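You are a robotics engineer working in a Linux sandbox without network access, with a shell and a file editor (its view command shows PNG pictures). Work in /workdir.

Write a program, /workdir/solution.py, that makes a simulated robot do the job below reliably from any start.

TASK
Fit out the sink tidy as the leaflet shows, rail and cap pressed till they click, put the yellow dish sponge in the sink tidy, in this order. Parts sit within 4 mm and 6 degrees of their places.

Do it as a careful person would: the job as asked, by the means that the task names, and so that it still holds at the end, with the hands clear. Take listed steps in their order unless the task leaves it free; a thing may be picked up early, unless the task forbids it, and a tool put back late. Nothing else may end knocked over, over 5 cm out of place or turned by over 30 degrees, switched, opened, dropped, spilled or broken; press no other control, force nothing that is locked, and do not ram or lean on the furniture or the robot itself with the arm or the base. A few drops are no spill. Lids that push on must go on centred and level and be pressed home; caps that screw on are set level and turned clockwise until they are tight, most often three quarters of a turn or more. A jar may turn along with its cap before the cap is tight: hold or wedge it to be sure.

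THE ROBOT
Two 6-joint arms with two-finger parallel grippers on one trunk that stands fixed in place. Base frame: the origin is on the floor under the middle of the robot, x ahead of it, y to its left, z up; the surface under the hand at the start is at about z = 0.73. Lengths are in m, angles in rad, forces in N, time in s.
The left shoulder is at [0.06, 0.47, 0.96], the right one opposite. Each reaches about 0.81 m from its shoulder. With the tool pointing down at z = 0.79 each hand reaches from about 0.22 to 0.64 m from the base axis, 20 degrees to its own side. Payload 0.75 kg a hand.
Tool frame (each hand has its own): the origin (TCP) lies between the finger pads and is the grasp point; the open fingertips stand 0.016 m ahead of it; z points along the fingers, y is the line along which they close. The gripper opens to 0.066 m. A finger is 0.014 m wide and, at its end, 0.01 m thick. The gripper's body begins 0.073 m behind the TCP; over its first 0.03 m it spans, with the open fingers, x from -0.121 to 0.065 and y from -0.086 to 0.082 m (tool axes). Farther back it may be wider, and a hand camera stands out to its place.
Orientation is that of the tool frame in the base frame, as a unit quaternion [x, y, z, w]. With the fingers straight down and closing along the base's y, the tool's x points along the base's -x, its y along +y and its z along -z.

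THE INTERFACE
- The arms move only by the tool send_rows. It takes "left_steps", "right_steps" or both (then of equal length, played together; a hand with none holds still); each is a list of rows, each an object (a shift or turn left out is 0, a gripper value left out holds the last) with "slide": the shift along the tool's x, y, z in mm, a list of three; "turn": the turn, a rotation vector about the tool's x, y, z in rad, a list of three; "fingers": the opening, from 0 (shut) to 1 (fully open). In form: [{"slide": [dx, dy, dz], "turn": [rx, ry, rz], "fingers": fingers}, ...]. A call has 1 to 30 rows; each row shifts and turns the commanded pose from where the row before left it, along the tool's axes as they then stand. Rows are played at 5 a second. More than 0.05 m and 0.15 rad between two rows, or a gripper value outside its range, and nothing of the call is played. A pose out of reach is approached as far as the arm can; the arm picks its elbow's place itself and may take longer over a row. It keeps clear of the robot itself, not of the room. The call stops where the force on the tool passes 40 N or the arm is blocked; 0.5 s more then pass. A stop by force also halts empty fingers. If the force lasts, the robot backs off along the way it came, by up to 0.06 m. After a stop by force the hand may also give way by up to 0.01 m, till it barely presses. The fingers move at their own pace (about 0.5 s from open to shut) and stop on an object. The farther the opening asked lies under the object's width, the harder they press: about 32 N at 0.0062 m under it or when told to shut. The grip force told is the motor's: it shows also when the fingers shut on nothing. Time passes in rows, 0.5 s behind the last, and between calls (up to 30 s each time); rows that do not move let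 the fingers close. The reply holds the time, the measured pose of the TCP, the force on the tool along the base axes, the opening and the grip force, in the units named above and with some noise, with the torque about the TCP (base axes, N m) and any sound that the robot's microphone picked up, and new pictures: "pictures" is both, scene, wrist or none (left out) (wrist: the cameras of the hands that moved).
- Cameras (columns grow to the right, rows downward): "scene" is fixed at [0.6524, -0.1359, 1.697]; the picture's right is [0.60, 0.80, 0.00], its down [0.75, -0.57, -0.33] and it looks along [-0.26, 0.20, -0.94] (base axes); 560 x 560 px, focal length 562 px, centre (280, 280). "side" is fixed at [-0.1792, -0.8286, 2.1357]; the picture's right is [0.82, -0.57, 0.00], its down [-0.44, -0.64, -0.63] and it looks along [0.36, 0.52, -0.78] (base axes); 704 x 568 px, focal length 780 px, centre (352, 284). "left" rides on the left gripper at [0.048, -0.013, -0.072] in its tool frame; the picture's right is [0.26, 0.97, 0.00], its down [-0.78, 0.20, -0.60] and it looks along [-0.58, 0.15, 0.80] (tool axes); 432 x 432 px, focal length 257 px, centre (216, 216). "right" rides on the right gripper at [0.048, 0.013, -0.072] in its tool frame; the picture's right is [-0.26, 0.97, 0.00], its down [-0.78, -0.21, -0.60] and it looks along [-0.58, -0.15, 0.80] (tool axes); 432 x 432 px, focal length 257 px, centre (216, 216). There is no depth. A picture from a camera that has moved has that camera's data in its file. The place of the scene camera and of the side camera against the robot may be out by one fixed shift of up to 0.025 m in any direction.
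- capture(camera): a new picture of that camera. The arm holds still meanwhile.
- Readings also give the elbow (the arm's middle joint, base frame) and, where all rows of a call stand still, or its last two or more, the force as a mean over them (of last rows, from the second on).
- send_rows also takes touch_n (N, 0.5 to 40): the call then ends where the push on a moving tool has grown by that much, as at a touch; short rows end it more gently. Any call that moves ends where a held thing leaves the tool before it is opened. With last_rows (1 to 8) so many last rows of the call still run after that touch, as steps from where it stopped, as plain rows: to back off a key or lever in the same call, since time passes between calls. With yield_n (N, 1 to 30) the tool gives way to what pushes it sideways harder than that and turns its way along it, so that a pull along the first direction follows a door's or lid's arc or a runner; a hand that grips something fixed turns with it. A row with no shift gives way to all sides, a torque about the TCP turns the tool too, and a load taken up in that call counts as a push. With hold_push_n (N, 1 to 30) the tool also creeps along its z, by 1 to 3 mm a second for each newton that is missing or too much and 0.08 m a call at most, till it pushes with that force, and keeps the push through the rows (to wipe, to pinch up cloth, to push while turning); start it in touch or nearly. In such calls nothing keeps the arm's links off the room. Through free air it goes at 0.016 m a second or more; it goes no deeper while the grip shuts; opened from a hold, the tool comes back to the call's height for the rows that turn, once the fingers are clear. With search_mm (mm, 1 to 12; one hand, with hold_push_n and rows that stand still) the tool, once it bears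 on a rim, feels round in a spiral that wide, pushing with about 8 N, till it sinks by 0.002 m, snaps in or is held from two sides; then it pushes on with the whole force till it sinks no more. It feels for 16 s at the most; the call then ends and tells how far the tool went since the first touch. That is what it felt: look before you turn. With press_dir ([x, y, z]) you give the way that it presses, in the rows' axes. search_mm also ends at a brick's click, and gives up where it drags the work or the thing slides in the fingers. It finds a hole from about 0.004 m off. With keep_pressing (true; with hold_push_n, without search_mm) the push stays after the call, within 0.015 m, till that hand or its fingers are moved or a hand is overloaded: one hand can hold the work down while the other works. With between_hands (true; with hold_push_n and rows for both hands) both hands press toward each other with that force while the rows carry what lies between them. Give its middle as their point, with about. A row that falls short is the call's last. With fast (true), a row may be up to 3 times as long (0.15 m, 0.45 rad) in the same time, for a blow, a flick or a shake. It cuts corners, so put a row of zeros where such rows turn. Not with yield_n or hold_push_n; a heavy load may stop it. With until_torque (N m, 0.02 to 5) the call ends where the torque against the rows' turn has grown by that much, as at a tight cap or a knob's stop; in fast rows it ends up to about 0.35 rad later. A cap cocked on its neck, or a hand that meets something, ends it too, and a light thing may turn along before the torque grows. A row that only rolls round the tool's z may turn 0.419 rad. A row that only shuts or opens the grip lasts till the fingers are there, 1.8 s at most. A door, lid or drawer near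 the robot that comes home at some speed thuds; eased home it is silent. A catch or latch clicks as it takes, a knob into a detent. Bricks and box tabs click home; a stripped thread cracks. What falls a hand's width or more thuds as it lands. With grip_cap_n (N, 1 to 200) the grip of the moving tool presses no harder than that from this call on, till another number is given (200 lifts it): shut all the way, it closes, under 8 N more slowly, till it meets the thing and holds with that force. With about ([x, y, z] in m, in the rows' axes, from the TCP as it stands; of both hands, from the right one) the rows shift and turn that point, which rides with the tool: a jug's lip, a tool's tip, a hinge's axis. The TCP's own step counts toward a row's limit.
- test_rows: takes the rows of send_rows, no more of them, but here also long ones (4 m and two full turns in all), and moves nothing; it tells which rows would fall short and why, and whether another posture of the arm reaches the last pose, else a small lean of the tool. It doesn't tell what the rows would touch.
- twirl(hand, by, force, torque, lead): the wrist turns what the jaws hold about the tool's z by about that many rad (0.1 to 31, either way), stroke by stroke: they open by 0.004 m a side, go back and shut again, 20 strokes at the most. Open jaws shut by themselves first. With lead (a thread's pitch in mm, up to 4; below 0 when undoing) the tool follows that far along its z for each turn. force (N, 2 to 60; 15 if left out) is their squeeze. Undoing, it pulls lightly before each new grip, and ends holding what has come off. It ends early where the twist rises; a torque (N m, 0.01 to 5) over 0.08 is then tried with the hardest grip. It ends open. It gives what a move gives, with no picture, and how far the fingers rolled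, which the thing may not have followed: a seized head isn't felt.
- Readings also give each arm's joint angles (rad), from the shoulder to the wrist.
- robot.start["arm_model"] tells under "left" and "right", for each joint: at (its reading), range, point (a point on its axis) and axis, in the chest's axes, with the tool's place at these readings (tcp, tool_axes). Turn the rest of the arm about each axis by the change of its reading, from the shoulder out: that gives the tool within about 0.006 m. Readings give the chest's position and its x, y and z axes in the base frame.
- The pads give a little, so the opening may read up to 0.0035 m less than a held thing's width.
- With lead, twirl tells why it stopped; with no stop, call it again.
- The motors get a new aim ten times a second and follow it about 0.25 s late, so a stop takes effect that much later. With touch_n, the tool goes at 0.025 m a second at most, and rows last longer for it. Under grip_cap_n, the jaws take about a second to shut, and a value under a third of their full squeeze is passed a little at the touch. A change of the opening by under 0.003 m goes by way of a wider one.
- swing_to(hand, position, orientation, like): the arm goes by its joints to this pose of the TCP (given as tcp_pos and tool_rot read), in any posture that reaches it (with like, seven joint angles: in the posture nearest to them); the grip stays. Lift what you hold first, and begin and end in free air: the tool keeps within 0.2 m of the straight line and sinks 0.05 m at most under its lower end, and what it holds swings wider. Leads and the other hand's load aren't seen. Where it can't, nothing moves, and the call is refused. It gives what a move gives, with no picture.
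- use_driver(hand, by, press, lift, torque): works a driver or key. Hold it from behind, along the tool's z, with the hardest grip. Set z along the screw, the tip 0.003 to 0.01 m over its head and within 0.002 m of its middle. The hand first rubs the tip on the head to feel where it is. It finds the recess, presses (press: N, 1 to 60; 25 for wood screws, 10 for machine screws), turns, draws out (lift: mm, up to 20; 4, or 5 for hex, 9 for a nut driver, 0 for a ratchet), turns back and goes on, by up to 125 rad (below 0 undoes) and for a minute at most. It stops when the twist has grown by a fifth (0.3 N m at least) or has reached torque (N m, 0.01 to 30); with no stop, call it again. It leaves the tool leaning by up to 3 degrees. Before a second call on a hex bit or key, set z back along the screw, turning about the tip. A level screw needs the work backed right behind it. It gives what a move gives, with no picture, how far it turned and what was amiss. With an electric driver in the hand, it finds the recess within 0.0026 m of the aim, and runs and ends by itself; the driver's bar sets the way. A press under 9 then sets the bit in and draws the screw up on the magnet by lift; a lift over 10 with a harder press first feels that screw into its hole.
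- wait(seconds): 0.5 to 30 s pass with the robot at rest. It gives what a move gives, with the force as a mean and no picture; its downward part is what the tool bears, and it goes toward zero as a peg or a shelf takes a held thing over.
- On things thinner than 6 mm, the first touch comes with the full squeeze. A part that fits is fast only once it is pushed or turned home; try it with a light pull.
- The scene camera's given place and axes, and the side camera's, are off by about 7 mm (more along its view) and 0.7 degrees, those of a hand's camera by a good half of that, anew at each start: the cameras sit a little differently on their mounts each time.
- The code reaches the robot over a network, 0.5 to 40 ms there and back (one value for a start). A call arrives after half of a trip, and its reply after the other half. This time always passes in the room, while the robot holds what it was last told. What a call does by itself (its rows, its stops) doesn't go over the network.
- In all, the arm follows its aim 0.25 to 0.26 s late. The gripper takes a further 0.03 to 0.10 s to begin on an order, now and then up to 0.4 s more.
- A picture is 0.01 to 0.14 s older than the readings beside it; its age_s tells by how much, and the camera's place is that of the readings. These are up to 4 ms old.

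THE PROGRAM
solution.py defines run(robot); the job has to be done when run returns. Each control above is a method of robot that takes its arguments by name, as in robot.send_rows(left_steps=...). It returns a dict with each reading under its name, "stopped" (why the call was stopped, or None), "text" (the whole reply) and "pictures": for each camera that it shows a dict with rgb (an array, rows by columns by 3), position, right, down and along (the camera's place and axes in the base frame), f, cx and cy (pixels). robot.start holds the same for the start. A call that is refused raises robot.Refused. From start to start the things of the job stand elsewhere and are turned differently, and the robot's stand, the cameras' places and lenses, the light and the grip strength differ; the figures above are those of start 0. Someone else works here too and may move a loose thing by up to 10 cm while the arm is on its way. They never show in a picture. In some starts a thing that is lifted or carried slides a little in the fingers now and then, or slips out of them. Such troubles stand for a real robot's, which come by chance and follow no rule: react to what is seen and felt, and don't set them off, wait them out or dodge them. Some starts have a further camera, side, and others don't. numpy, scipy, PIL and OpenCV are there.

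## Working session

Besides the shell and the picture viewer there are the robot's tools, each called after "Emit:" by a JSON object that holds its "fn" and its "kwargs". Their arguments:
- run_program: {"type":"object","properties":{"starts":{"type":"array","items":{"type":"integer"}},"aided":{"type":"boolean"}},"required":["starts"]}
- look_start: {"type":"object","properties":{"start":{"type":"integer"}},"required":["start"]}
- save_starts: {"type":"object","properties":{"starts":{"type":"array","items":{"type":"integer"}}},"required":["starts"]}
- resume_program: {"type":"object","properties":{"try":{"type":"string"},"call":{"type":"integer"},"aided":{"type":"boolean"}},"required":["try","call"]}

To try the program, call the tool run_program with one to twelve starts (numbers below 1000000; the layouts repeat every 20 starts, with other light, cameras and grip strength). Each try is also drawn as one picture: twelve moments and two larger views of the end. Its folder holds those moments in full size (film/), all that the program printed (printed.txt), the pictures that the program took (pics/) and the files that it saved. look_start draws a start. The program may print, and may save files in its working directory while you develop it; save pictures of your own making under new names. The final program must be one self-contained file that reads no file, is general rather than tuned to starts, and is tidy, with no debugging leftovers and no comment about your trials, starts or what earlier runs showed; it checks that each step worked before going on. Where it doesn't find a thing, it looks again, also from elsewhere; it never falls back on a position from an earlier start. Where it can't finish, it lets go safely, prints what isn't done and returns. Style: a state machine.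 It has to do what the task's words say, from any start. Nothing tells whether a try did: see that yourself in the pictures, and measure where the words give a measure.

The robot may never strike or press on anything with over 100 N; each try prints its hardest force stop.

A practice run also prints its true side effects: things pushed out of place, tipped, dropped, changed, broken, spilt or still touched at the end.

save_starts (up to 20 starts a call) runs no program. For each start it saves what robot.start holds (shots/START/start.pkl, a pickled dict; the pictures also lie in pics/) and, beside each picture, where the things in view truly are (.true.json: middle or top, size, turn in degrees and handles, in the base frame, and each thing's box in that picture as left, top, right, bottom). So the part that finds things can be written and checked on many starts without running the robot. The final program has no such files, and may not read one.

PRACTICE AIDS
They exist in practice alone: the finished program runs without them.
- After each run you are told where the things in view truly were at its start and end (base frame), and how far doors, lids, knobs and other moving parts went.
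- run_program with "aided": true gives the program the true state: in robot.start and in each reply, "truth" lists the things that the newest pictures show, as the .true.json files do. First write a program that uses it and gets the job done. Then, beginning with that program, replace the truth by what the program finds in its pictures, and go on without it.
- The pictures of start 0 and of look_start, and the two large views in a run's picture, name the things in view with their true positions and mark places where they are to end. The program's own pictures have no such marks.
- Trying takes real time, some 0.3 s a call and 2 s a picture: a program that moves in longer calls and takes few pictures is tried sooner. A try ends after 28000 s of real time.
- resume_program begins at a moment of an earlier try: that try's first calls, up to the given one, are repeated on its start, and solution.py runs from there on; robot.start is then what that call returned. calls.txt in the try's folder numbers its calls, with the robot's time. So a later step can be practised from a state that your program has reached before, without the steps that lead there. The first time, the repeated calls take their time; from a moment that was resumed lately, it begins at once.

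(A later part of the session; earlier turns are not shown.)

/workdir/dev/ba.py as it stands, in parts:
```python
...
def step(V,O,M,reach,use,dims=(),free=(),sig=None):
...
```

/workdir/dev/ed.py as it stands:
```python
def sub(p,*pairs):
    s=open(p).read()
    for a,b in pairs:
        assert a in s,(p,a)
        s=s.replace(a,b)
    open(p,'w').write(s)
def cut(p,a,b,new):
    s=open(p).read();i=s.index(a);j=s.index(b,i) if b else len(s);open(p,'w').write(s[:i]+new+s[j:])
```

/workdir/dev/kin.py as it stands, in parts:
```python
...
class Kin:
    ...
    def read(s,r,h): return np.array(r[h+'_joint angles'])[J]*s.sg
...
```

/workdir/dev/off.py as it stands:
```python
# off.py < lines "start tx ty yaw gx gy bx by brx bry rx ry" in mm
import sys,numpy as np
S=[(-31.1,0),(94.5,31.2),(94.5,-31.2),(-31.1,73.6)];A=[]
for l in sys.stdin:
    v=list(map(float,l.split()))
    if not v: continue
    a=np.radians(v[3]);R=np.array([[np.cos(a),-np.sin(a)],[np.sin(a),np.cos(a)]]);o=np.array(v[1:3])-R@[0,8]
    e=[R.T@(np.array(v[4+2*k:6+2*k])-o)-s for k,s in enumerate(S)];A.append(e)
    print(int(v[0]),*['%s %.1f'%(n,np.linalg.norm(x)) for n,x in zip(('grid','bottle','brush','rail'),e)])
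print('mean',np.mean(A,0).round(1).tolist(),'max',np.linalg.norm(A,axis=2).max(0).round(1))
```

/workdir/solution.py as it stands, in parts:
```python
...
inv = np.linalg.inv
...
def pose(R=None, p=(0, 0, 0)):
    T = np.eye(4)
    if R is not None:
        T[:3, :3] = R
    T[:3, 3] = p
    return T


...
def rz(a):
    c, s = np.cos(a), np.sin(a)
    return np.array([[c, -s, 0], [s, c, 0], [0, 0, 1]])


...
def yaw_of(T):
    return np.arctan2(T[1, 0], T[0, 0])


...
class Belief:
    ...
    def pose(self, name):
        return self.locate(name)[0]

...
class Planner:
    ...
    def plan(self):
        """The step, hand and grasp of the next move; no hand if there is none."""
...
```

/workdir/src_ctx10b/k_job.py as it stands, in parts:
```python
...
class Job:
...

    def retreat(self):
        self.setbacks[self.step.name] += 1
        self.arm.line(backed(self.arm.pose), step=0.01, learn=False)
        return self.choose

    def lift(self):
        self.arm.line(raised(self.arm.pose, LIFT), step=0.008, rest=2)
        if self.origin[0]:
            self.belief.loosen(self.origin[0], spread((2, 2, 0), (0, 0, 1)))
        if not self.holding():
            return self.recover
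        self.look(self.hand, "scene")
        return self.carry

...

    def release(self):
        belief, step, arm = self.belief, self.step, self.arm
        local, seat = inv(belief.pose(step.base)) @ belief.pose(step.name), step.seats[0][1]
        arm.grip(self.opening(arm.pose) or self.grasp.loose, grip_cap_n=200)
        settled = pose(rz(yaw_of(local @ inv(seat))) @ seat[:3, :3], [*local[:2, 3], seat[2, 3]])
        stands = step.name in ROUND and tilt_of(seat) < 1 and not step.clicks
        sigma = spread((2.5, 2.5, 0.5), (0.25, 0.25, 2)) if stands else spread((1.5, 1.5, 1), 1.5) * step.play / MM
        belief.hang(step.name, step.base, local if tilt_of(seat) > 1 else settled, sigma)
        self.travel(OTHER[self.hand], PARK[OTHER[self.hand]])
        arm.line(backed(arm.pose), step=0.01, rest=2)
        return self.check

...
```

```bash
cd /workdir && ./py dev/q15.py 027 029 032 2>&1 | cut -c1-170; ./lg 032_start100 128 165 'arrive|support' | cut -c1-130
```

```text
027:72 r ju( 0.2  0.8) ch(-0.1 -0.1) ai(-0.5 -0.3) af(-0.8 -0.3) en(-0.4 -0.4) | rel 1.2 tool [-1.1 -0.6 -0. ] z1.3 | press (-0.3 -0.1) end 0.6
027:73 r ju( 0.2 -0.1) ch( 0.3  0.0) ai( 0.2  0.7) af(-0.1  0.2) en(-0.2  0.7) | rel 0.9 tool [-0.9 -0.   0. ] z2.1 | press (-0.3 -0.5) end 0.8
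027:74 r ju(-0.2 -0.0) ch(-0.2  0.6) ai( 0.1  0.1) af( 0.8  0.3) en( 0.0  0.8) | rel 0.4 tool [ 0.1  0.3 -0.1] z2.7 | press ( 0.6  0.1) end 0.8
027:75 r ju(-0.0 -0.3) ch(-0.3 -1.1) ai(-0.6 -2.6) af(-0.5 -2.4) en( 0.0 -2.0) | rel 2.3 tool [-2.3 -0.3  0. ] z1.8 | press ( 0.1  0.1) end 2.0
027:76 r ju( 0.7  0.5) ch( 0.5 -0.5) ai( 0.1 -1.5) af(-0.2 -1.7) en(-0.1 -0.4) | rel 2.1 tool [-2.  -0.8 -0. ] z0.8 | press (-0.3 -0.2) end 0.5
027:77 r ju(-1.0  0.2) ch(-1.2  0.3) ai(-1.0  0.2) af(-1.2  0.1) en(-1.8  0.9) | rel 0.1 tool [-0.1  0.   0. ] z3.3 | press (-0.2 -0.1) end 2.0
027:78 r ju( 0.6 -0.1) ch( 0.7  0.9) ai( 0.8  1.1) af( 1.3  0.8) en( 1.2  1.0) | rel 1.3 tool [-1.3 -0.1  0. ] z2.3 | press ( 0.5 -0.3) end 1.6
027:79 r ju( 0.9 -0.4) ch( 0.6 -0.6) ai( 0.9 -1.3) af( 1.1 -2.2) en( 1.4 -2.3) | rel 0.9 tool [-0.8 -0.2 -0.2] z0.5 | press ( 0.2 -0.9) end 2.7
027:83 r ju( 0.1 -0.6) ch( 1.1  1.3) ai( 1.1  0.9) af( 1.2  0.9) en( 1.1  1.3) | rel 1.8 tool [-1.5 -1.   0. ] z0.9 | press ( 0.1 -0.1) end 1.8
027:86 r ju( 0.5 -0.6) ch( 0.1 -1.1) ai( 0.1 -2.4) af( 0.2 -2.3) en(-0.9 -1.5) | rel 1.8 tool [-1.8 -0.6 -0. ] z2.1 | press ( 0.1  0.1) end 1.7
027:88 r ju( 0.1 -0.3) ch(-0.2 -0.6) ai(-0.6  0.7) af(-0.4  0.9) en( 0.1  0.8) | rel 1.1 tool [-1.   0.4  0.2] z1.4 | press ( 0.1  0.2) end 0.8
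027:91 r ju( 0.3 -0.5) ch( 2.0 -0.0) ai( 1.8  0.8) af( 1.8  1.0) en( 1.9  0.6) | rel 2.0 tool [-1.6 -1.2  0. ] z3.4 | press ( 0.0  0.2) end 2.0
029:100 r ju(-0.5 -0.4) ch(-0.8 -0.5) ai(-0.2 -0.4) af(-0.2 -0.7) en(-0.7 -1.0) | rel 0.3 tool [ 0.  -0.3 -0. ] z0.4 | press ( 0.0 -0.3) end 1.2
029:101 r ju(-0.6  0.2) ch(-0.8 -0.3) ai(-1.4  2.0) af(-1.3  1.8) en(-1.5  1.4) | rel 2.0 tool [-1.8  0.7  0.3] z2.2 | press ( 0.2 -0.2) end 2.0
029:102 r ju( 0.9 -0.6) ch( 1.0 -0.1) ai( 1.3  0.2) af( 1.6  1.6) en( 1.2  1.9) | rel 0.9 tool [-0.9 -0.3  0. ] z1.7 | press ( 0.3  1.4) end 2.2
029:103 r ju( 0.2 -0.8) ch(-0.1 -0.1) ai(-0.4  0.5) af( 0.4  0.2) en( 0.2 -0.2) | rel 1.4 tool [-1.3  0.5  0. ] z0.8 | press ( 0.7 -0.2) end 0.3
029:104 r ju(-0.5  0.8) ch(-0.8  1.6) ai(-1.4  2.0) af(-1.2  2.1) en(-1.0  1.6) | rel 1.5 tool [-1.2  0.9  0. ] z2.7 | press ( 0.2  0.2) end 1.9
029:105 r ju(-0.0  1.0) ch(-0.7  0.5) ai(-0.4  0.6) af(-0.7  0.5) en(-1.5  1.3) | rel 0.6 tool [ 0.5  0.3 -0.2] z2.3 | press (-0.3 -0.0) end 2.0
029:106 r ju( 0.4 -0.0) ch( 0.2 -0.7) ai(-0.3 -1.1) af(-0.1 -0.9) en(-0.4 -1.1) | rel 1.3 tool [-1.  -0.8  0. ] z0.9 | press ( 0.2  0.2) end 1.1
029:107 r ju( 0.1 -1.1) ch( 0.5 -0.5) ai( 0.1  0.4) af( 0.5  0.1) en(-0.4 -1.3) | rel 1.5 tool [-1.5 -0.   0. ] z1.7 | press ( 0.4 -0.3) end 1.4
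029:108 r ju( 0.7 -0.7) ch( 0.4  0.3) ai(-0.4  0.2) af(-1.3 -0.6) en(-1.0  0.6) | rel 1.5 tool [-1.3  0.7  0. ] z1.3 | press (-0.9 -0.7) end 1.1
029:109 r ju( 0.7  0.2) ch( 0.6  0.1) ai(-0.5 -0.1) af(-0.3 -0.3) en( 0.6 -0.2) | rel 1.2 tool [-0.1 -1.2 -0. ] z0.8 | press ( 0.1 -0.1) end 0.6
029:110 r ju( 0.5  0.5) ch( 1.4 -0.1) ai( 1.2 -0.7) af( 3.0 -1.5) en( 1.2  0.9) | rel 1.4 tool [-1.2  0.7  0. ] z2.1 | press ( 1.8 -0.9) end 1.5
029:111 r ju(-0.2  0.5) ch( 0.4  0.4) ai(-0.3 -0.2) af(-0.5 -0.2) en(-0.5 -0.6) | rel 0.8 tool [-0.8 -0.1  0. ] z2.3 | press (-0.1  0.0) end 0.8
032:100 r ju(-0.2  0.3) ch(-0.2 -1.5) ai(-0.4 -1.3) af( 1.2  0.4) en( 0.8  0.9) | rel 1.6 tool [ 1.5  0.3 -0.3] z2.9 | press ( 1.6  1.7) end 1.2
032:101 r ju( 0.3  0.7) ch( 0.3  0.5) ai( 0.1  0.7) af(-1.5  0.8) en( 1.0  2.6) | rel 0.1 tool [ 0.   0.1 -0. ] z0.4 | press (-1.6  0.2) end 2.8
032:102 r ju(-0.9  0.2) ch(-1.0 -0.2) ai(-0.5 -0.0) af(-2.3 -0.2) en(-3.2  0.3) | rel 0.4 tool [ 0.1 -0.4  0. ] z1.8 | press (-1.7 -0.2) end 3.2
032:111 r ju(-0.2 -0.9) ch( 0.3 -0.1) ai( 0.6  1.4) af(-1.6 -1.1) en(-2.2 -1.9) | rel 2.4 tool [-2.4 -0.1  0. ] z0.6 | press (-2.2 -2.5) end 2.9
132   unroll 0.61 [-0.000 -0.000 -0.000]
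132   look#22 right left
132 aimed [-0.0 -0.3 33.8 -0.1 0.1 -0.2] doubt 0.35
132 STATE insert rail right
133 sink 20.50 [1.2 0.5 24.8 0.1 -0.2 -0.3]
134 TEXT heard snap
134 sink -1.00 [1.2 -0.1 -0.8 -0.1 -0.2 -0.1]
134 STATE press rail right
135 press 4 [1.8 -0.2 -0.9 -0.1 -0.7 -0.1] [2.01, 1.33, 10.4] snap
139   unroll 0.44 [5.3 0.1 -0.0]
139   look#23 right left
139    seen [-10.3 -1.9 -0.1 -0.5 5.0 -0.3]
139 STATE release rail right
142 STATE check rail right
145   look#24 right scene
145 RESULT rail True [-6.3 -1.1 -0.3 0.0 2.8 -0.2]
145 STATE choose rail right
148   look#25 scene
150 direct rail 0.05 left
150 STATE approach rail left
155   look#26 left scene
155 STATE choose rail left
158   look#27 scene
160 direct bottle 0.05 right
160 STATE approach bottle right
165   look#28 right scene
165 STATE line_up bottle right
```

```bash
cd /workdir && python3 - <<'E'
exec(open('dev/ed.py').read())
sub('src/k_job.py',
("""        settled = pose(rz(yaw_of(local @ inv(seat))) @ seat[:3, :3], [*local[:2, 3], seat[2, 3]])
""","""        spot = seat[:3, 3] if step.clicks else [*local[:2, 3], seat[2, 3]]
        settled = pose(rz(yaw_of(local @ inv(seat))) @ seat[:3, :3], spot)
"""),
("""    def release(self):
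""","""    def release(self):
        \"\"\"Opens the fingers, lets the thing settle on its seat and backs the hand off.\"\"\"
"""),
("""    def retreat(self):
""","""    def retreat(self):
        \"\"\"Backs the empty hand off for a new plan.\"\"\"
"""),
("""    def lift(self):
""","""    def lift(self):
        \"\"\"Lifts the thing and sees how it sits in the fingers.\"\"\"
"""))
E
./build final && awk 'length>120' solution.py; cp solution.py final_v2.py; ./build dev
```

```text
2042 lines
2137 lines
```

Emit:
{"fn": "run_program", "kwargs": {"starts": [112,113,114,115,116,117,118,119,120,121,122,123]}}

```text
start 112: the program ran to its end; ended at 856 s after 529 calls; force stops 0; side effects: none; picture: runs/033_start112/film.png
truly, at the start (base frame, m): sink tidy middle [0.414, -0.085, 0.748], turned -93.0 degrees; drain grid middle [0.577, -0.051, 0.76], turned -87.0 degrees; soap bottle middle [0.345, -0.29, 0.783], turned 103.0 degrees; pot brush middle [0.427, -0.441, 0.769], turned -56.0 degrees; cloth rail middle [0.58, -0.361, 0.799], turned -85.0 degrees; soap cap middle [0.386, -0.365, 0.743], turned -49.0 degrees; dish sponge middle [0.445, 0.192, 0.75]; sink tidy top [0.407, -0.053, 0.741], turned -93.0 degrees; steel bowl middle [0.438, 0.234, 0.767], turned -81.0 degrees; dish sponge middle [0.432, 0.275, 0.75]; rail block middle [0.58, -0.361, 0.75], turned -85.0 degrees; leaflet middle [0.761, -0.058, 0.863], turned -89.0 degrees
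truly, at the end (base frame, m): sink tidy middle [0.414, -0.085, 0.748], turned -93.0 degrees; drain grid middle [0.407, -0.053, 0.765], turned -93.0 degrees; soap bottle middle [0.431, -0.181, 0.788], turned 25.0 degrees; pot brush middle [0.37, -0.177, 0.774], turned 17.0 degrees; cloth rail middle [0.481, -0.057, 0.799], turned 87.0 degrees; soap cap middle [0.431, -0.181, 0.846], turned -157.0 degrees; dish sponge middle [0.409, -0.039, 0.757]; sink tidy top [0.408, -0.053, 0.741], turned -93.0 degrees; dish sponge middle [0.432, 0.275, 0.75]; steel bowl middle [0.438, 0.234, 0.767], turned -81.0 degrees; rail block middle [0.581, -0.36, 0.75], turned -86.0 degrees
The grid is no longer in the fingers.
The rail is no longer in the fingers.
The brush is no longer in the fingers.
The tidy is fitted out and the sponge is in it.

start 113: the program ran to its end; ended at 572 s after 359 calls; force stops 0; side effects: none; picture: runs/033_start113/film.png
truly, at the start (base frame, m): sink tidy middle [0.308, -0.002, 0.748], turned -89.0 degrees; drain grid middle [0.473, 0.061, 0.76], turned -90.0 degrees; soap bottle middle [0.268, -0.224, 0.783], turned -82.0 degrees; pot brush middle [0.354, -0.226, 0.769], turned 133.0 degrees; cloth rail middle [0.476, -0.255, 0.799], turned -91.0 degrees; soap cap middle [0.228, -0.325, 0.743], turned -137.0 degrees; dish sponge middle [0.335, 0.262, 0.75]; sink tidy top [0.299, 0.029, 0.741], turned -89.0 degrees; leaflet middle [0.646, 0.034, 0.863], turned -90.0 degrees; steel bowl middle [0.338, 0.304, 0.767], turned -95.0 degrees; dish sponge middle [0.342, 0.346, 0.75]; rail block middle [0.476, -0.255, 0.75], turned -91.0 degrees
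truly, at the end (base frame, m): sink tidy middle [0.308, -0.002, 0.748], turned -89.0 degrees; drain grid middle [0.3, 0.028, 0.765], turned -89.0 degrees; soap bottle middle [0.332, -0.098, 0.788], turned -169.0 degrees; pot brush middle [0.269, -0.097, 0.774], turned 2.0 degrees; cloth rail middle [0.373, 0.03, 0.799], turned -89.0 degrees; soap cap middle [0.332, -0.098, 0.846], turned -150.0 degrees; dish sponge middle [0.303, 0.031, 0.757]; sink tidy top [0.299, 0.029, 0.741], turned -89.0 degrees; dish sponge middle [0.342, 0.346, 0.75]; steel bowl middle [0.338, 0.304, 0.767], turned -95.0 degrees; rail block middle [0.476, -0.255, 0.75], turned -91.0 degrees
The tidy is fitted out and the sponge is in it.

start 114: the program ran to its end; ended at 785 s after 500 calls; force stops 0; side effects: none; picture: runs/033_start114/film.png
truly, at the start (base frame, m): sink tidy middle [0.409, -0.003, 0.748], turned 86.0 degrees; drain grid middle [0.568, 0.055, 0.76], turned -90.0 degrees; soap bottle middle [0.436, -0.3, 0.783], turned 162.0 degrees; pot brush middle [0.331, -0.201, 0.769], turned 92.0 degrees; cloth rail middle [0.579, -0.164, 0.799], turned -80.0 degrees; soap cap middle [0.405, -0.194, 0.743], turned 112.0 degrees; dish sponge middle [0.478, 0.321, 0.75]; sink tidy top [0.415, -0.035, 0.741], turned 86.0 degrees; rail block middle [0.579, -0.164, 0.75], turned -80.0 degrees; steel bowl middle [0.471, 0.362, 0.767], turned -80.0 degrees; dish sponge middle [0.464, 0.404, 0.75]
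truly, at the end (base frame, m): sink tidy middle [0.409, -0.003, 0.748], turned 86.0 degrees; drain grid middle [0.415, -0.035, 0.765], turned -94.0 degrees; soap bottle middle [0.392, 0.093, 0.788], turned -103.0 degrees; pot brush middle [0.454, 0.089, 0.774], turned -113.0 degrees; cloth rail middle [0.342, -0.029, 0.799], turned -94.0 degrees; soap cap middle [0.392, 0.093, 0.846], turned 54.0 degrees; dish sponge middle [0.413, -0.024, 0.757]; sink tidy top [0.415, -0.035, 0.741], turned 86.0 degrees; dish sponge middle [0.464, 0.404, 0.75]; steel bowl middle [0.471, 0.362, 0.767], turned -80.0 degrees
The bottle is no longer in the fingers.
The tidy is fitted out and the sponge is in it.

start 115: the program ran to its end; ended at 577 s after 358 calls; force stops 0; side effects: none; picture: runs/033_start115/film.png
truly, at the start (base frame, m): sink tidy middle [0.342, -0.043, 0.748], turned -95.0 degrees; drain grid middle [0.519, -0.031, 0.76], turned -91.0 degrees; soap bottle middle [0.305, -0.281, 0.783], turned 164.0 degrees; pot brush middle [0.392, -0.287, 0.769], turned -144.0 degrees; cloth rail middle [0.543, -0.308, 0.799], turned -93.0 degrees; soap cap middle [0.354, -0.368, 0.743], turned 136.0 degrees; dish sponge middle [0.395, 0.24, 0.75]; sink tidy top [0.336, -0.011, 0.741], turned -95.0 degrees; rail block middle [0.543, -0.308, 0.75], turned -93.0 degrees; steel bowl middle [0.385, 0.28, 0.767], turned -76.0 degrees; dish sponge middle [0.375, 0.321, 0.75]; leaflet middle [0.713, 0.016, 0.863], turned -85.0 degrees
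truly, at the end (base frame, m): sink tidy middle [0.342, -0.043, 0.748], turned -95.0 degrees; drain grid middle [0.336, -0.011, 0.765], turned -95.0 degrees; soap bottle middle [0.356, -0.139, 0.788], turned 14.0 degrees; pot brush middle [0.294, -0.134, 0.774], turned -75.0 degrees; cloth rail middle [0.41, -0.018, 0.799], turned -95.0 degrees; soap cap middle [0.356, -0.139, 0.846], turned -79.0 degrees; dish sponge middle [0.339, 0.002, 0.757]; sink tidy top [0.337, -0.011, 0.741], turned -95.0 degrees; dish sponge middle [0.375, 0.321, 0.75]; steel bowl middle [0.385, 0.28, 0.767], turned -76.0 degrees; rail block middle [0.543, -0.308, 0.75], turned -93.0 degrees
The tidy is fitted out and the sponge is in it.

start 116: the program ran to its end; ended at 777 s after 483 calls; force stops 0; side effects: none; picture: runs/033_start116/film.png
truly, at the start (base frame, m): sink tidy middle [0.374, -0.093, 0.748], turned -83.0 degrees; drain grid middle [0.571, -0.065, 0.76], turned -93.0 degrees; soap bottle middle [0.433, -0.279, 0.783], turned 11.0 degrees; pot brush middle [0.46, -0.44, 0.769], turned -166.0 degrees; cloth rail middle [0.577, -0.285, 0.799], turned -111.0 degrees; soap cap middle [0.441, -0.37, 0.743], turned -178.0 degrees; dish sponge middle [0.444, 0.184, 0.75]; sink tidy top [0.362, -0.063, 0.741], turned -83.0 degrees; steel bowl middle [0.449, 0.226, 0.767], turned -98.0 degrees; dish sponge middle [0.455, 0.268, 0.75]; rail block middle [0.577, -0.285, 0.75], turned -111.0 degrees
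truly, at the end (base frame, m): sink tidy middle [0.374, -0.093, 0.748], turned -83.0 degrees; drain grid middle [0.361, -0.062, 0.765], turned -83.0 degrees; soap bottle middle [0.407, -0.183, 0.788], turned 153.0 degrees; pot brush middle [0.346, -0.191, 0.774], turned 83.0 degrees; cloth rail middle [0.435, -0.054, 0.799], turned -83.0 degrees; soap cap middle [0.407, -0.183, 0.846], turned -98.0 degrees; dish sponge middle [0.364, -0.064, 0.757]; sink tidy top [0.362, -0.063, 0.741], turned -83.0 degrees; dish sponge middle [0.455, 0.268, 0.75]; steel bowl middle [0.449, 0.226, 0.767], turned -98.0 degrees
The brush is no longer in the fingers.
The tidy is fitted out and the sponge is in it.

start 117: the program ran to its end; ended at 624 s after 385 calls; force stops 0; side effects: none; picture: runs/033_start117/film.png
truly, at the start (base frame, m): sink tidy middle [0.339, 0.004, 0.748], turned -101.0 degrees; drain grid middle [0.52, 0.064, 0.76], turned -88.0 degrees; soap bottle middle [0.352, -0.235, 0.783], turned -166.0 degrees; pot brush middle [0.673, -0.169, 0.769], turned -127.0 degrees; cloth rail middle [0.536, -0.176, 0.799], turned -79.0 degrees; soap cap middle [0.409, -0.304, 0.743], turned -16.0 degrees; dish sponge middle [0.384, 0.336, 0.75]; sink tidy top [0.337, 0.036, 0.741], turned -101.0 degrees; steel bowl middle [0.386, 0.378, 0.767], turned -92.0 degrees; dish sponge middle [0.387, 0.42, 0.75]; leaflet middle [0.701, 0.101, 0.863], turned -91.0 degrees
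truly, at the end (base frame, m): sink tidy middle [0.34, 0.005, 0.748], turned -100.0 degrees; drain grid middle [0.337, 0.036, 0.765], turned -101.0 degrees; soap bottle middle [0.345, -0.093, 0.788], turned -173.0 degrees; pot brush middle [0.284, -0.082, 0.774], turned -153.0 degrees; cloth rail middle [0.41, 0.023, 0.799], turned -100.0 degrees; soap cap middle [0.345, -0.093, 0.846], turned -57.0 degrees; dish sponge middle [0.341, 0.039, 0.757]; sink tidy top [0.338, 0.037, 0.741], turned -100.0 degrees; dish sponge middle [0.387, 0.42, 0.75]; steel bowl middle [0.386, 0.378, 0.767], turned -92.0 degrees
The tidy is fitted out and the sponge is in it.

start 118: the program ran to its end; ended at 572 s after 355 calls; force stops 0; side effects: none; picture: runs/033_start118/film.png
truly, at the start (base frame, m): sink tidy middle [0.294, 0.054, 0.748], turned -96.0 degrees; drain grid middle [0.485, 0.145, 0.76], turned -102.0 degrees; soap bottle middle [0.333, -0.196, 0.783], turned -83.0 degrees; pot brush middle [0.313, -0.275, 0.769], turned 167.0 degrees; cloth rail middle [0.454, -0.093, 0.799], turned -84.0 degrees; soap cap middle [0.219, -0.162, 0.743], turned 135.0 degrees; dish sponge middle [0.335, 0.382, 0.75]; sink tidy top [0.289, 0.086, 0.741], turned -96.0 degrees; rail block middle [0.454, -0.093, 0.75], turned -84.0 degrees; steel bowl middle [0.336, 0.424, 0.767], turned -92.0 degrees
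truly, at the end (base frame, m): sink tidy middle [0.295, 0.055, 0.748], turned -96.0 degrees; drain grid middle [0.29, 0.087, 0.765], turned 83.0 degrees; soap bottle middle [0.309, -0.039, 0.788], turned 60.0 degrees; pot brush middle [0.247, -0.035, 0.774], turned 114.0 degrees; cloth rail middle [0.363, 0.079, 0.799], turned -96.0 degrees; soap cap middle [0.309, -0.039, 0.846], turned 120.0 degrees; dish sponge middle [0.289, 0.074, 0.757]; sink tidy top [0.29, 0.087, 0.741], turned -96.0 degrees; steel bowl middle [0.336, 0.424, 0.767], turned -92.0 degrees; dish sponge middle [0.338, 0.466, 0.75]
The tidy is fitted out and the sponge is in it.

start 119: the program ran to its end; ended at 671 s after 400 calls; force stops 0; side effects: none; picture: runs/033_start119/film.png
truly, at the start (base frame, m): sink tidy middle [0.442, -0.051, 0.748], turned 104.0 degrees; drain grid middle [0.619, 0.04, 0.76], turned -90.0 degrees; soap bottle middle [0.473, -0.282, 0.783], turned 40.0 degrees; pot brush middle [0.381, -0.279, 0.769], turned 173.0 degrees; cloth rail middle [0.639, -0.209, 0.799], turned -99.0 degrees; soap cap middle [0.565, -0.261, 0.743], turned 177.0 degrees; dish sponge middle [0.519, 0.256, 0.75]; sink tidy top [0.457, -0.079, 0.741], turned 104.0 degrees; steel bowl middle [0.513, 0.298, 0.767], turned -82.0 degrees; rail block middle [0.639, -0.209, 0.75], turned -99.0 degrees; dish sponge middle [0.507, 0.34, 0.75]
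truly, at the end (base frame, m): sink tidy middle [0.442, -0.051, 0.748], turned 104.0 degrees; drain grid middle [0.458, -0.079, 0.765], turned -76.0 degrees; soap bottle middle [0.396, 0.034, 0.788], turned -52.0 degrees; pot brush middle [0.456, 0.051, 0.774], turned -35.0 degrees; cloth rail middle [0.386, -0.097, 0.799], turned -76.0 degrees; soap cap middle [0.396, 0.034, 0.846], turned -90.0 degrees; dish sponge middle [0.454, -0.062, 0.757]; sink tidy top [0.457, -0.079, 0.741], turned 104.0 degrees; dish sponge middle [0.507, 0.34, 0.75]; steel bowl middle [0.513, 0.298, 0.767], turned -82.0 degrees
The tidy is fitted out and the sponge is in it.

start 120: the program ran to its end; ended at 584 s after 364 calls; force stops 0; side effects: none; picture: runs/033_start120/film.png
truly, at the start (base frame, m): sink tidy middle [0.382, 0.051, 0.748], turned -88.0 degrees; drain grid middle [0.56, 0.046, 0.76], turned -83.0 degrees; soap bottle middle [0.382, -0.184, 0.783], turned -16.0 degrees; pot brush middle [0.382, -0.292, 0.769], turned -169.0 degrees; cloth rail middle [0.514, -0.19, 0.799], turned -60.0 degrees; soap cap middle [0.299, -0.135, 0.743], turned 103.0 degrees; dish sponge middle [0.455, 0.321, 0.75]; sink tidy top [0.373, 0.081, 0.741], turned -88.0 degrees; rail block middle [0.514, -0.19, 0.75], turned -60.0 degrees; steel bowl middle [0.454, 0.363, 0.767], turned -89.0 degrees; dish sponge middle [0.453, 0.405, 0.75]; leaflet middle [0.758, 0.13, 0.863], turned -87.0 degrees
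truly, at the end (base frame, m): sink tidy middle [0.383, 0.051, 0.748], turned -88.0 degrees; drain grid middle [0.375, 0.081, 0.765], turned -89.0 degrees; soap bottle middle [0.408, -0.043, 0.788], turned 179.0 degrees; pot brush middle [0.347, -0.044, 0.774], turned -21.0 degrees; cloth rail middle [0.447, 0.084, 0.799], turned -88.0 degrees; soap cap middle [0.408, -0.043, 0.846], turned 147.0 degrees; dish sponge middle [0.371, 0.078, 0.757]; sink tidy top [0.373, 0.081, 0.741], turned -88.0 degrees; dish sponge middle [0.453, 0.405, 0.75]; steel bowl middle [0.454, 0.363, 0.767], turned -89.0 degrees
The tidy is fitted out and the sponge is in it.

start 121: the program ran to its end; ended at 531 s after 340 calls; force stops 0; side effects: none; picture: runs/033_start121/film.png
truly, at the start (base frame, m): sink tidy middle [0.383, -0.138, 0.748], turned -86.0 degrees; drain grid middle [0.585, -0.045, 0.76], turned 85.0 degrees; soap bottle middle [0.319, -0.343, 0.783], turned 93.0 degrees; pot brush middle [0.514, -0.234, 0.769], turned -104.0 degrees; cloth rail middle [0.603, -0.346, 0.799], turned -93.0 degrees; soap cap middle [0.515, -0.441, 0.743], turned 4.0 degrees; dish sponge middle [0.436, 0.163, 0.75]; sink tidy top [0.373, -0.108, 0.741], turned -86.0 degrees; steel bowl middle [0.432, 0.205, 0.767], turned -83.0 degrees; dish sponge middle [0.427, 0.246, 0.75]; rail block middle [0.603, -0.346, 0.75], turned -93.0 degrees
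truly, at the end (base frame, m): sink tidy middle [0.383, -0.138, 0.748], turned -86.0 degrees; drain grid middle [0.372, -0.106, 0.765], turned 94.0 degrees; soap bottle middle [0.411, -0.231, 0.788], turned -62.0 degrees; pot brush middle [0.35, -0.235, 0.774], turned -135.0 degrees; cloth rail middle [0.446, -0.103, 0.799], turned -86.0 degrees; soap cap middle [0.411, -0.231, 0.846], turned 2.0 degrees; dish sponge middle [0.374, -0.093, 0.757]; sink tidy top [0.373, -0.108, 0.741], turned -86.0 degrees; dish sponge middle [0.427, 0.246, 0.75]; steel bowl middle [0.432, 0.205, 0.767], turned -83.0 degrees
The tidy is fitted out and the sponge is in it.

start 122: the program ran to its end; ended at 533 s after 343 calls; force stops 0; side effects: none; picture: runs/033_start122/film.png
truly, at the start (base frame, m): sink tidy middle [0.353, 0.044, 0.748], turned -94.0 degrees; drain grid middle [0.519, 0.09, 0.76], turned -90.0 degrees; soap bottle middle [0.287, -0.173, 0.783], turned -168.0 degrees; pot brush middle [0.666, -0.216, 0.769], turned -129.0 degrees; cloth rail middle [0.513, -0.187, 0.799], turned -68.0 degrees; soap cap middle [0.313, -0.318, 0.743], turned -173.0 degrees; dish sponge middle [0.403, 0.328, 0.75]; sink tidy top [0.348, 0.076, 0.741], turned -94.0 degrees; steel bowl middle [0.393, 0.369, 0.767], turned -77.0 degrees; dish sponge middle [0.384, 0.41, 0.75]; leaflet middle [0.699, 0.116, 0.863], turned -87.0 degrees; rail block middle [0.513, -0.187, 0.75], turned -68.0 degrees
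truly, at the end (base frame, m): sink tidy middle [0.353, 0.044, 0.748], turned -94.0 degrees; drain grid middle [0.348, 0.076, 0.765], turned -95.0 degrees; soap bottle middle [0.37, -0.051, 0.788], turned 133.0 degrees; pot brush middle [0.305, -0.047, 0.774], turned -146.0 degrees; cloth rail middle [0.421, 0.07, 0.799], turned -94.0 degrees; soap cap middle [0.37, -0.051, 0.846], turned -53.0 degrees; dish sponge middle [0.346, 0.076, 0.757]; sink tidy top [0.347, 0.076, 0.741], turned -94.0 degrees; dish sponge middle [0.384, 0.41, 0.75]; steel bowl middle [0.393, 0.369, 0.767], turned -77.0 degrees
The tidy is fitted out and the sponge is in it.

start 123: the program ran to its end; ended at 548 s after 347 calls; force stops 0; side effects: none; picture: runs/033_start123/film.png
truly, at the start (base frame, m): sink tidy middle [0.4, -0.126, 0.748], turned -88.0 degrees; drain grid middle [0.569, -0.06, 0.76], turned -90.0 degrees; soap bottle middle [0.433, -0.405, 0.783], turned -99.0 degrees; pot brush middle [0.593, -0.445, 0.769], turned 23.0 degrees; cloth rail middle [0.593, -0.273, 0.799], turned -85.0 degrees; soap cap middle [0.293, -0.305, 0.743], turned -60.0 degrees; dish sponge middle [0.411, 0.149, 0.75]; sink tidy top [0.39, -0.096, 0.741], turned -88.0 degrees; steel bowl middle [0.412, 0.191, 0.767], turned -92.0 degrees; dish sponge middle [0.413, 0.233, 0.75]; rail block middle [0.593, -0.273, 0.75], turned -85.0 degrees; leaflet middle [0.748, 0.063, 0.863], turned -87.0 degrees
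truly, at the end (base frame, m): sink tidy middle [0.4, -0.126, 0.748], turned -88.0 degrees; drain grid middle [0.389, -0.096, 0.765], turned -87.0 degrees; soap bottle middle [0.426, -0.219, 0.788], turned -63.0 degrees; pot brush middle [0.364, -0.221, 0.774], turned 79.0 degrees; cloth rail middle [0.464, -0.092, 0.799], turned -88.0 degrees; soap cap middle [0.426, -0.219, 0.846], turned -37.0 degrees; dish sponge middle [0.387, -0.082, 0.757]; sink tidy top [0.39, -0.096, 0.741], turned -88.0 degrees; dish sponge middle [0.413, 0.233, 0.75]; steel bowl middle [0.412, 0.191, 0.767], turned -92.0 degrees
The tidy is fitted out and the sponge is in it.
```

```bash
cd /workdir && python3 dev/sum.py 033 && python3 dev/off.py <<'E'
112 414 -85 -93 407 -53 431 -181 370 -177 481 -57
113 308 -2 -89 300 28 332 -98 269 -97 373 30
114 409 -3 86 415 -35 392 93 454 89 342 -29
115 342 -43 -95 336 -11 356 -139 294 -134 410 -18
116 374 -93 -83 361 -62 407 -183 346 -191 435 -54
117 340 5 -100.3 337 36 345 -93 284 -82 410 23
118 295 55 -96 290 87 309 -39 247 -35 363 79
119 442 -51 104 458 -79 396 34 456 51 386 -97
120 383 51 -88 375 81 408 -43 347 -44 447 84
121 383 -138 -86 372 -106 411 -231 350 -235 446 -103
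122 353 44 -94.3 348 76 370 -51 305 -47 421 70
123 400 -126 -87.7 389 -96 426 -219 364 -221 464 -92
E
grep -H "TEXT heard" runs/033*/log.txt | grep -v snap | cut -c10-
```

```text
112 | gri/r SLIP@57 0.6 | rai/r SLIP@153 OFFER@197 | rai/l HAND_OFF@219 0.4 | bot/r 1.8 | cap/r 0.8 | bru/r SLIP@398 0.4 | spo/l 10.9 END 856s 914s
113 | gri/l 0.9 | rai/r 1.1 | bot/r 1.4 | cap/r 0.6 | bru/r 0.2 | spo/l 18.2 END 572s 708s
114 | gri/l 0.6 | rai/r 1.9 det | bot/r SLIP@157 det 1.0 | bot/l 1.4 | cap/r 0.4 det | bru/r 1.5 | bru/l 1.1 | spo/l 30.3 | bot/l 1.6 END 785s 843s
115 | gri/r 0.5 | rai/r 0.3 | bot/r 1.1 | cap/r 0.6 | bru/r 1.2 | spo/l 9.9 END 576s 689s
116 | gri/r 1.2 | rai/r 1.1 | bot/r 1.4 | cap/r 0.4 | bru/r SLIP@274 det 4.7 det 1.0 1.0 | spo/l 18.6 END 777s 842s
117 | gri/l 0.4 | rai/r 1.3 | bot/r 1.0 | cap/r 0.4 det | bru/r 1.5 0.4 | spo/l 20.0 END 624s 746s
118 | gri/l 0.7 | rai/r 0.4 | bot/r 2.0 | cap/r 0.8 | bru/r 1.9 | spo/l 28.9 END 572s 739s
119 | gri/l 1.1 | rai/r 1.4 | bot/r 1.1 | cap/r 0.7 det | bru/r 1.5 | bru/l 1.0 | spo/l 28.4 END 671s 784s
120 | gri/l 1.5 | rai/r 0.8 | bot/r 1.4 | cap/r F8 0.2 | bru/r 1.1 | spo/l 2.7 END 584s 665s
121 | gri/r 1.0 | rai/r 0.7 | bot/r 0.7 | cap/r F8 0.2 | bru/r 0.9 | spo/l 28.8 END 531s 632s
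122 | gri/l 1.4 | rai/r 0.5 | bot/r 1.2 | cap/r F8 0.7 | bru/r 1.9 | spo/l 2.5 END 533s 637s
123 | gri/r 1.0 | rai/r 0.9 | bot/r 1.8 | cap/r F8 0.6 | bru/r 1.5 | spo/l 28.9 END 548s 628s
112 grid 0.8 bottle 1.3 brush 0.3 rail 0.4
113 grid 1.1 bottle 2.1 brush 1.5 rail 0.2
114 grid 0.5 bottle 0.5 brush 0.8 rail 0.8
115 grid 0.8 bottle 0.9 brush 0.8 rail 0.3
116 grid 1.7 bottle 1.8 brush 0.8 rail 0.3
117 grid 1.2 bottle 1.3 brush 1.2 rail 0.9
118 grid 0.4 bottle 2.5 brush 0.9 rail 0.5
119 grid 0.8 bottle 1.2 brush 1.4 rail 0.1
120 grid 1.3 bottle 1.5 brush 0.8 rail 0.6
121 grid 1.8 bottle 1.8 brush 0.5 rail 0.7
122 grid 0.8 bottle 1.4 brush 1.8 rail 0.3
123 grid 1.9 bottle 1.1 brush 1.2 rail 0.4
mean [[-0.1, -0.4], [-0.2, -0.5], [-0.0, -0.3], [0.2, -0.2]] max [1.9 2.5 1.8 0.9]
```

```bash
cd /workdir && ls && cat build && wc -l src/*.py && python3 dev/sum.py 033 | head -40
```

```text
build
dev
final_v1.py
final_v2.py
leaf.py
lg
pics
py
runs
shots
solution.py
src
src_ctx10a
src_ctx10b
src_ctx5a
src_ctx6a
src_ctx7a
src_ctx8a
src_ctx9a
start0
tab.py
v
#!/usr/bin/env python3
import sys,glob,re
s='\n\n\n'.join(open(f).read().strip('\n') for f in sorted(glob.glob('/workdir/src/*.py')))+'\n'
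if sys.argv[1]=='dev':
    s+=open('/workdir/dev/tail.py').read()
    for f in sys.argv[2:]: s+='\n'+open(f).read()
else: s=''.join(l for l in s.splitlines(True) if not l.rstrip().endswith('# dev'))
compile(s,'solution.py','exec')
open('/workdir/solution.py','w').write(s);print(len(s.splitlines()),'lines')
   105 src/a_geom.py
    88 src/b_shape.py
    87 src/c_models.py
   164 src/d_view.py
    49 src/e_kin.py
   228 src/f_belief.py
   279 src/g_find.py
   122 src/h_arm.py
   153 src/i_plan.py
   251 src/j_steps.py
   543 src/k_job.py
  2069 total
112 | gri/r SLIP@57 0.6 | rai/r SLIP@153 OFFER@197 | rai/l HAND_OFF@219 0.4 | bot/r 1.8 | cap/r 0.8 | bru/r SLIP@398 0.4 | spo/l 10.9 END 856s 914s
113 | gri/l 0.9 | rai/r 1.1 | bot/r 1.4 | cap/r 0.6 | bru/r 0.2 | spo/l 18.2 END 572s 708s
114 | gri/l 0.6 | rai/r 1.9 det | bot/r SLIP@157 det 1.0 | bot/l 1.4 | cap/r 0.4 det | bru/r 1.5 | bru/l 1.1 | spo/l 30.3 | bot/l 1.6 END 785s 843s
115 | gri/r 0.5 | rai/r 0.3 | bot/r 1.1 | cap/r 0.6 | bru/r 1.2 | spo/l 9.9 END 576s 689s
116 | gri/r 1.2 | rai/r 1.1 | bot/r 1.4 | cap/r 0.4 | bru/r SLIP@274 det 4.7 det 1.0 1.0 | spo/l 18.6 END 777s 842s
117 | gri/l 0.4 | rai/r 1.3 | bot/r 1.0 | cap/r 0.4 det | bru/r 1.5 0.4 | spo/l 20.0 END 624s 746s
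118 | gri/l 0.7 | rai/r 0.4 | bot/r 2.0 | cap/r 0.8 | bru/r 1.9 | spo/l 28.9 END 572s 739s
119 | gri/l 1.1 | rai/r 1.4 | bot/r 1.1 | cap/r 0.7 det | bru/r 1.5 | bru/l 1.0 | spo/l 28.4 END 671s 784s
120 | gri/l 1.5 | rai/r 0.8 | bot/r 1.4 | cap/r F8 0.2 | bru/r 1.1 | spo/l 2.7 END 584s 665s
121 | gri/r 1.0 | rai/r 0.7 | bot/r 0.7 | cap/r F8 0.2 | bru/r 0.9 | spo/l 28.8 END 531s 632s
122 | gri/l 1.4 | rai/r 0.5 | bot/r 1.2 | cap/r F8 0.7 | bru/r 1.9 | spo/l 2.5 END 533s 637s
123 | gri/r 1.0 | rai/r 0.9 | bot/r 1.8 | cap/r F8 0.6 | bru/r 1.5 | spo/l 28.9 END 548s 628s
```

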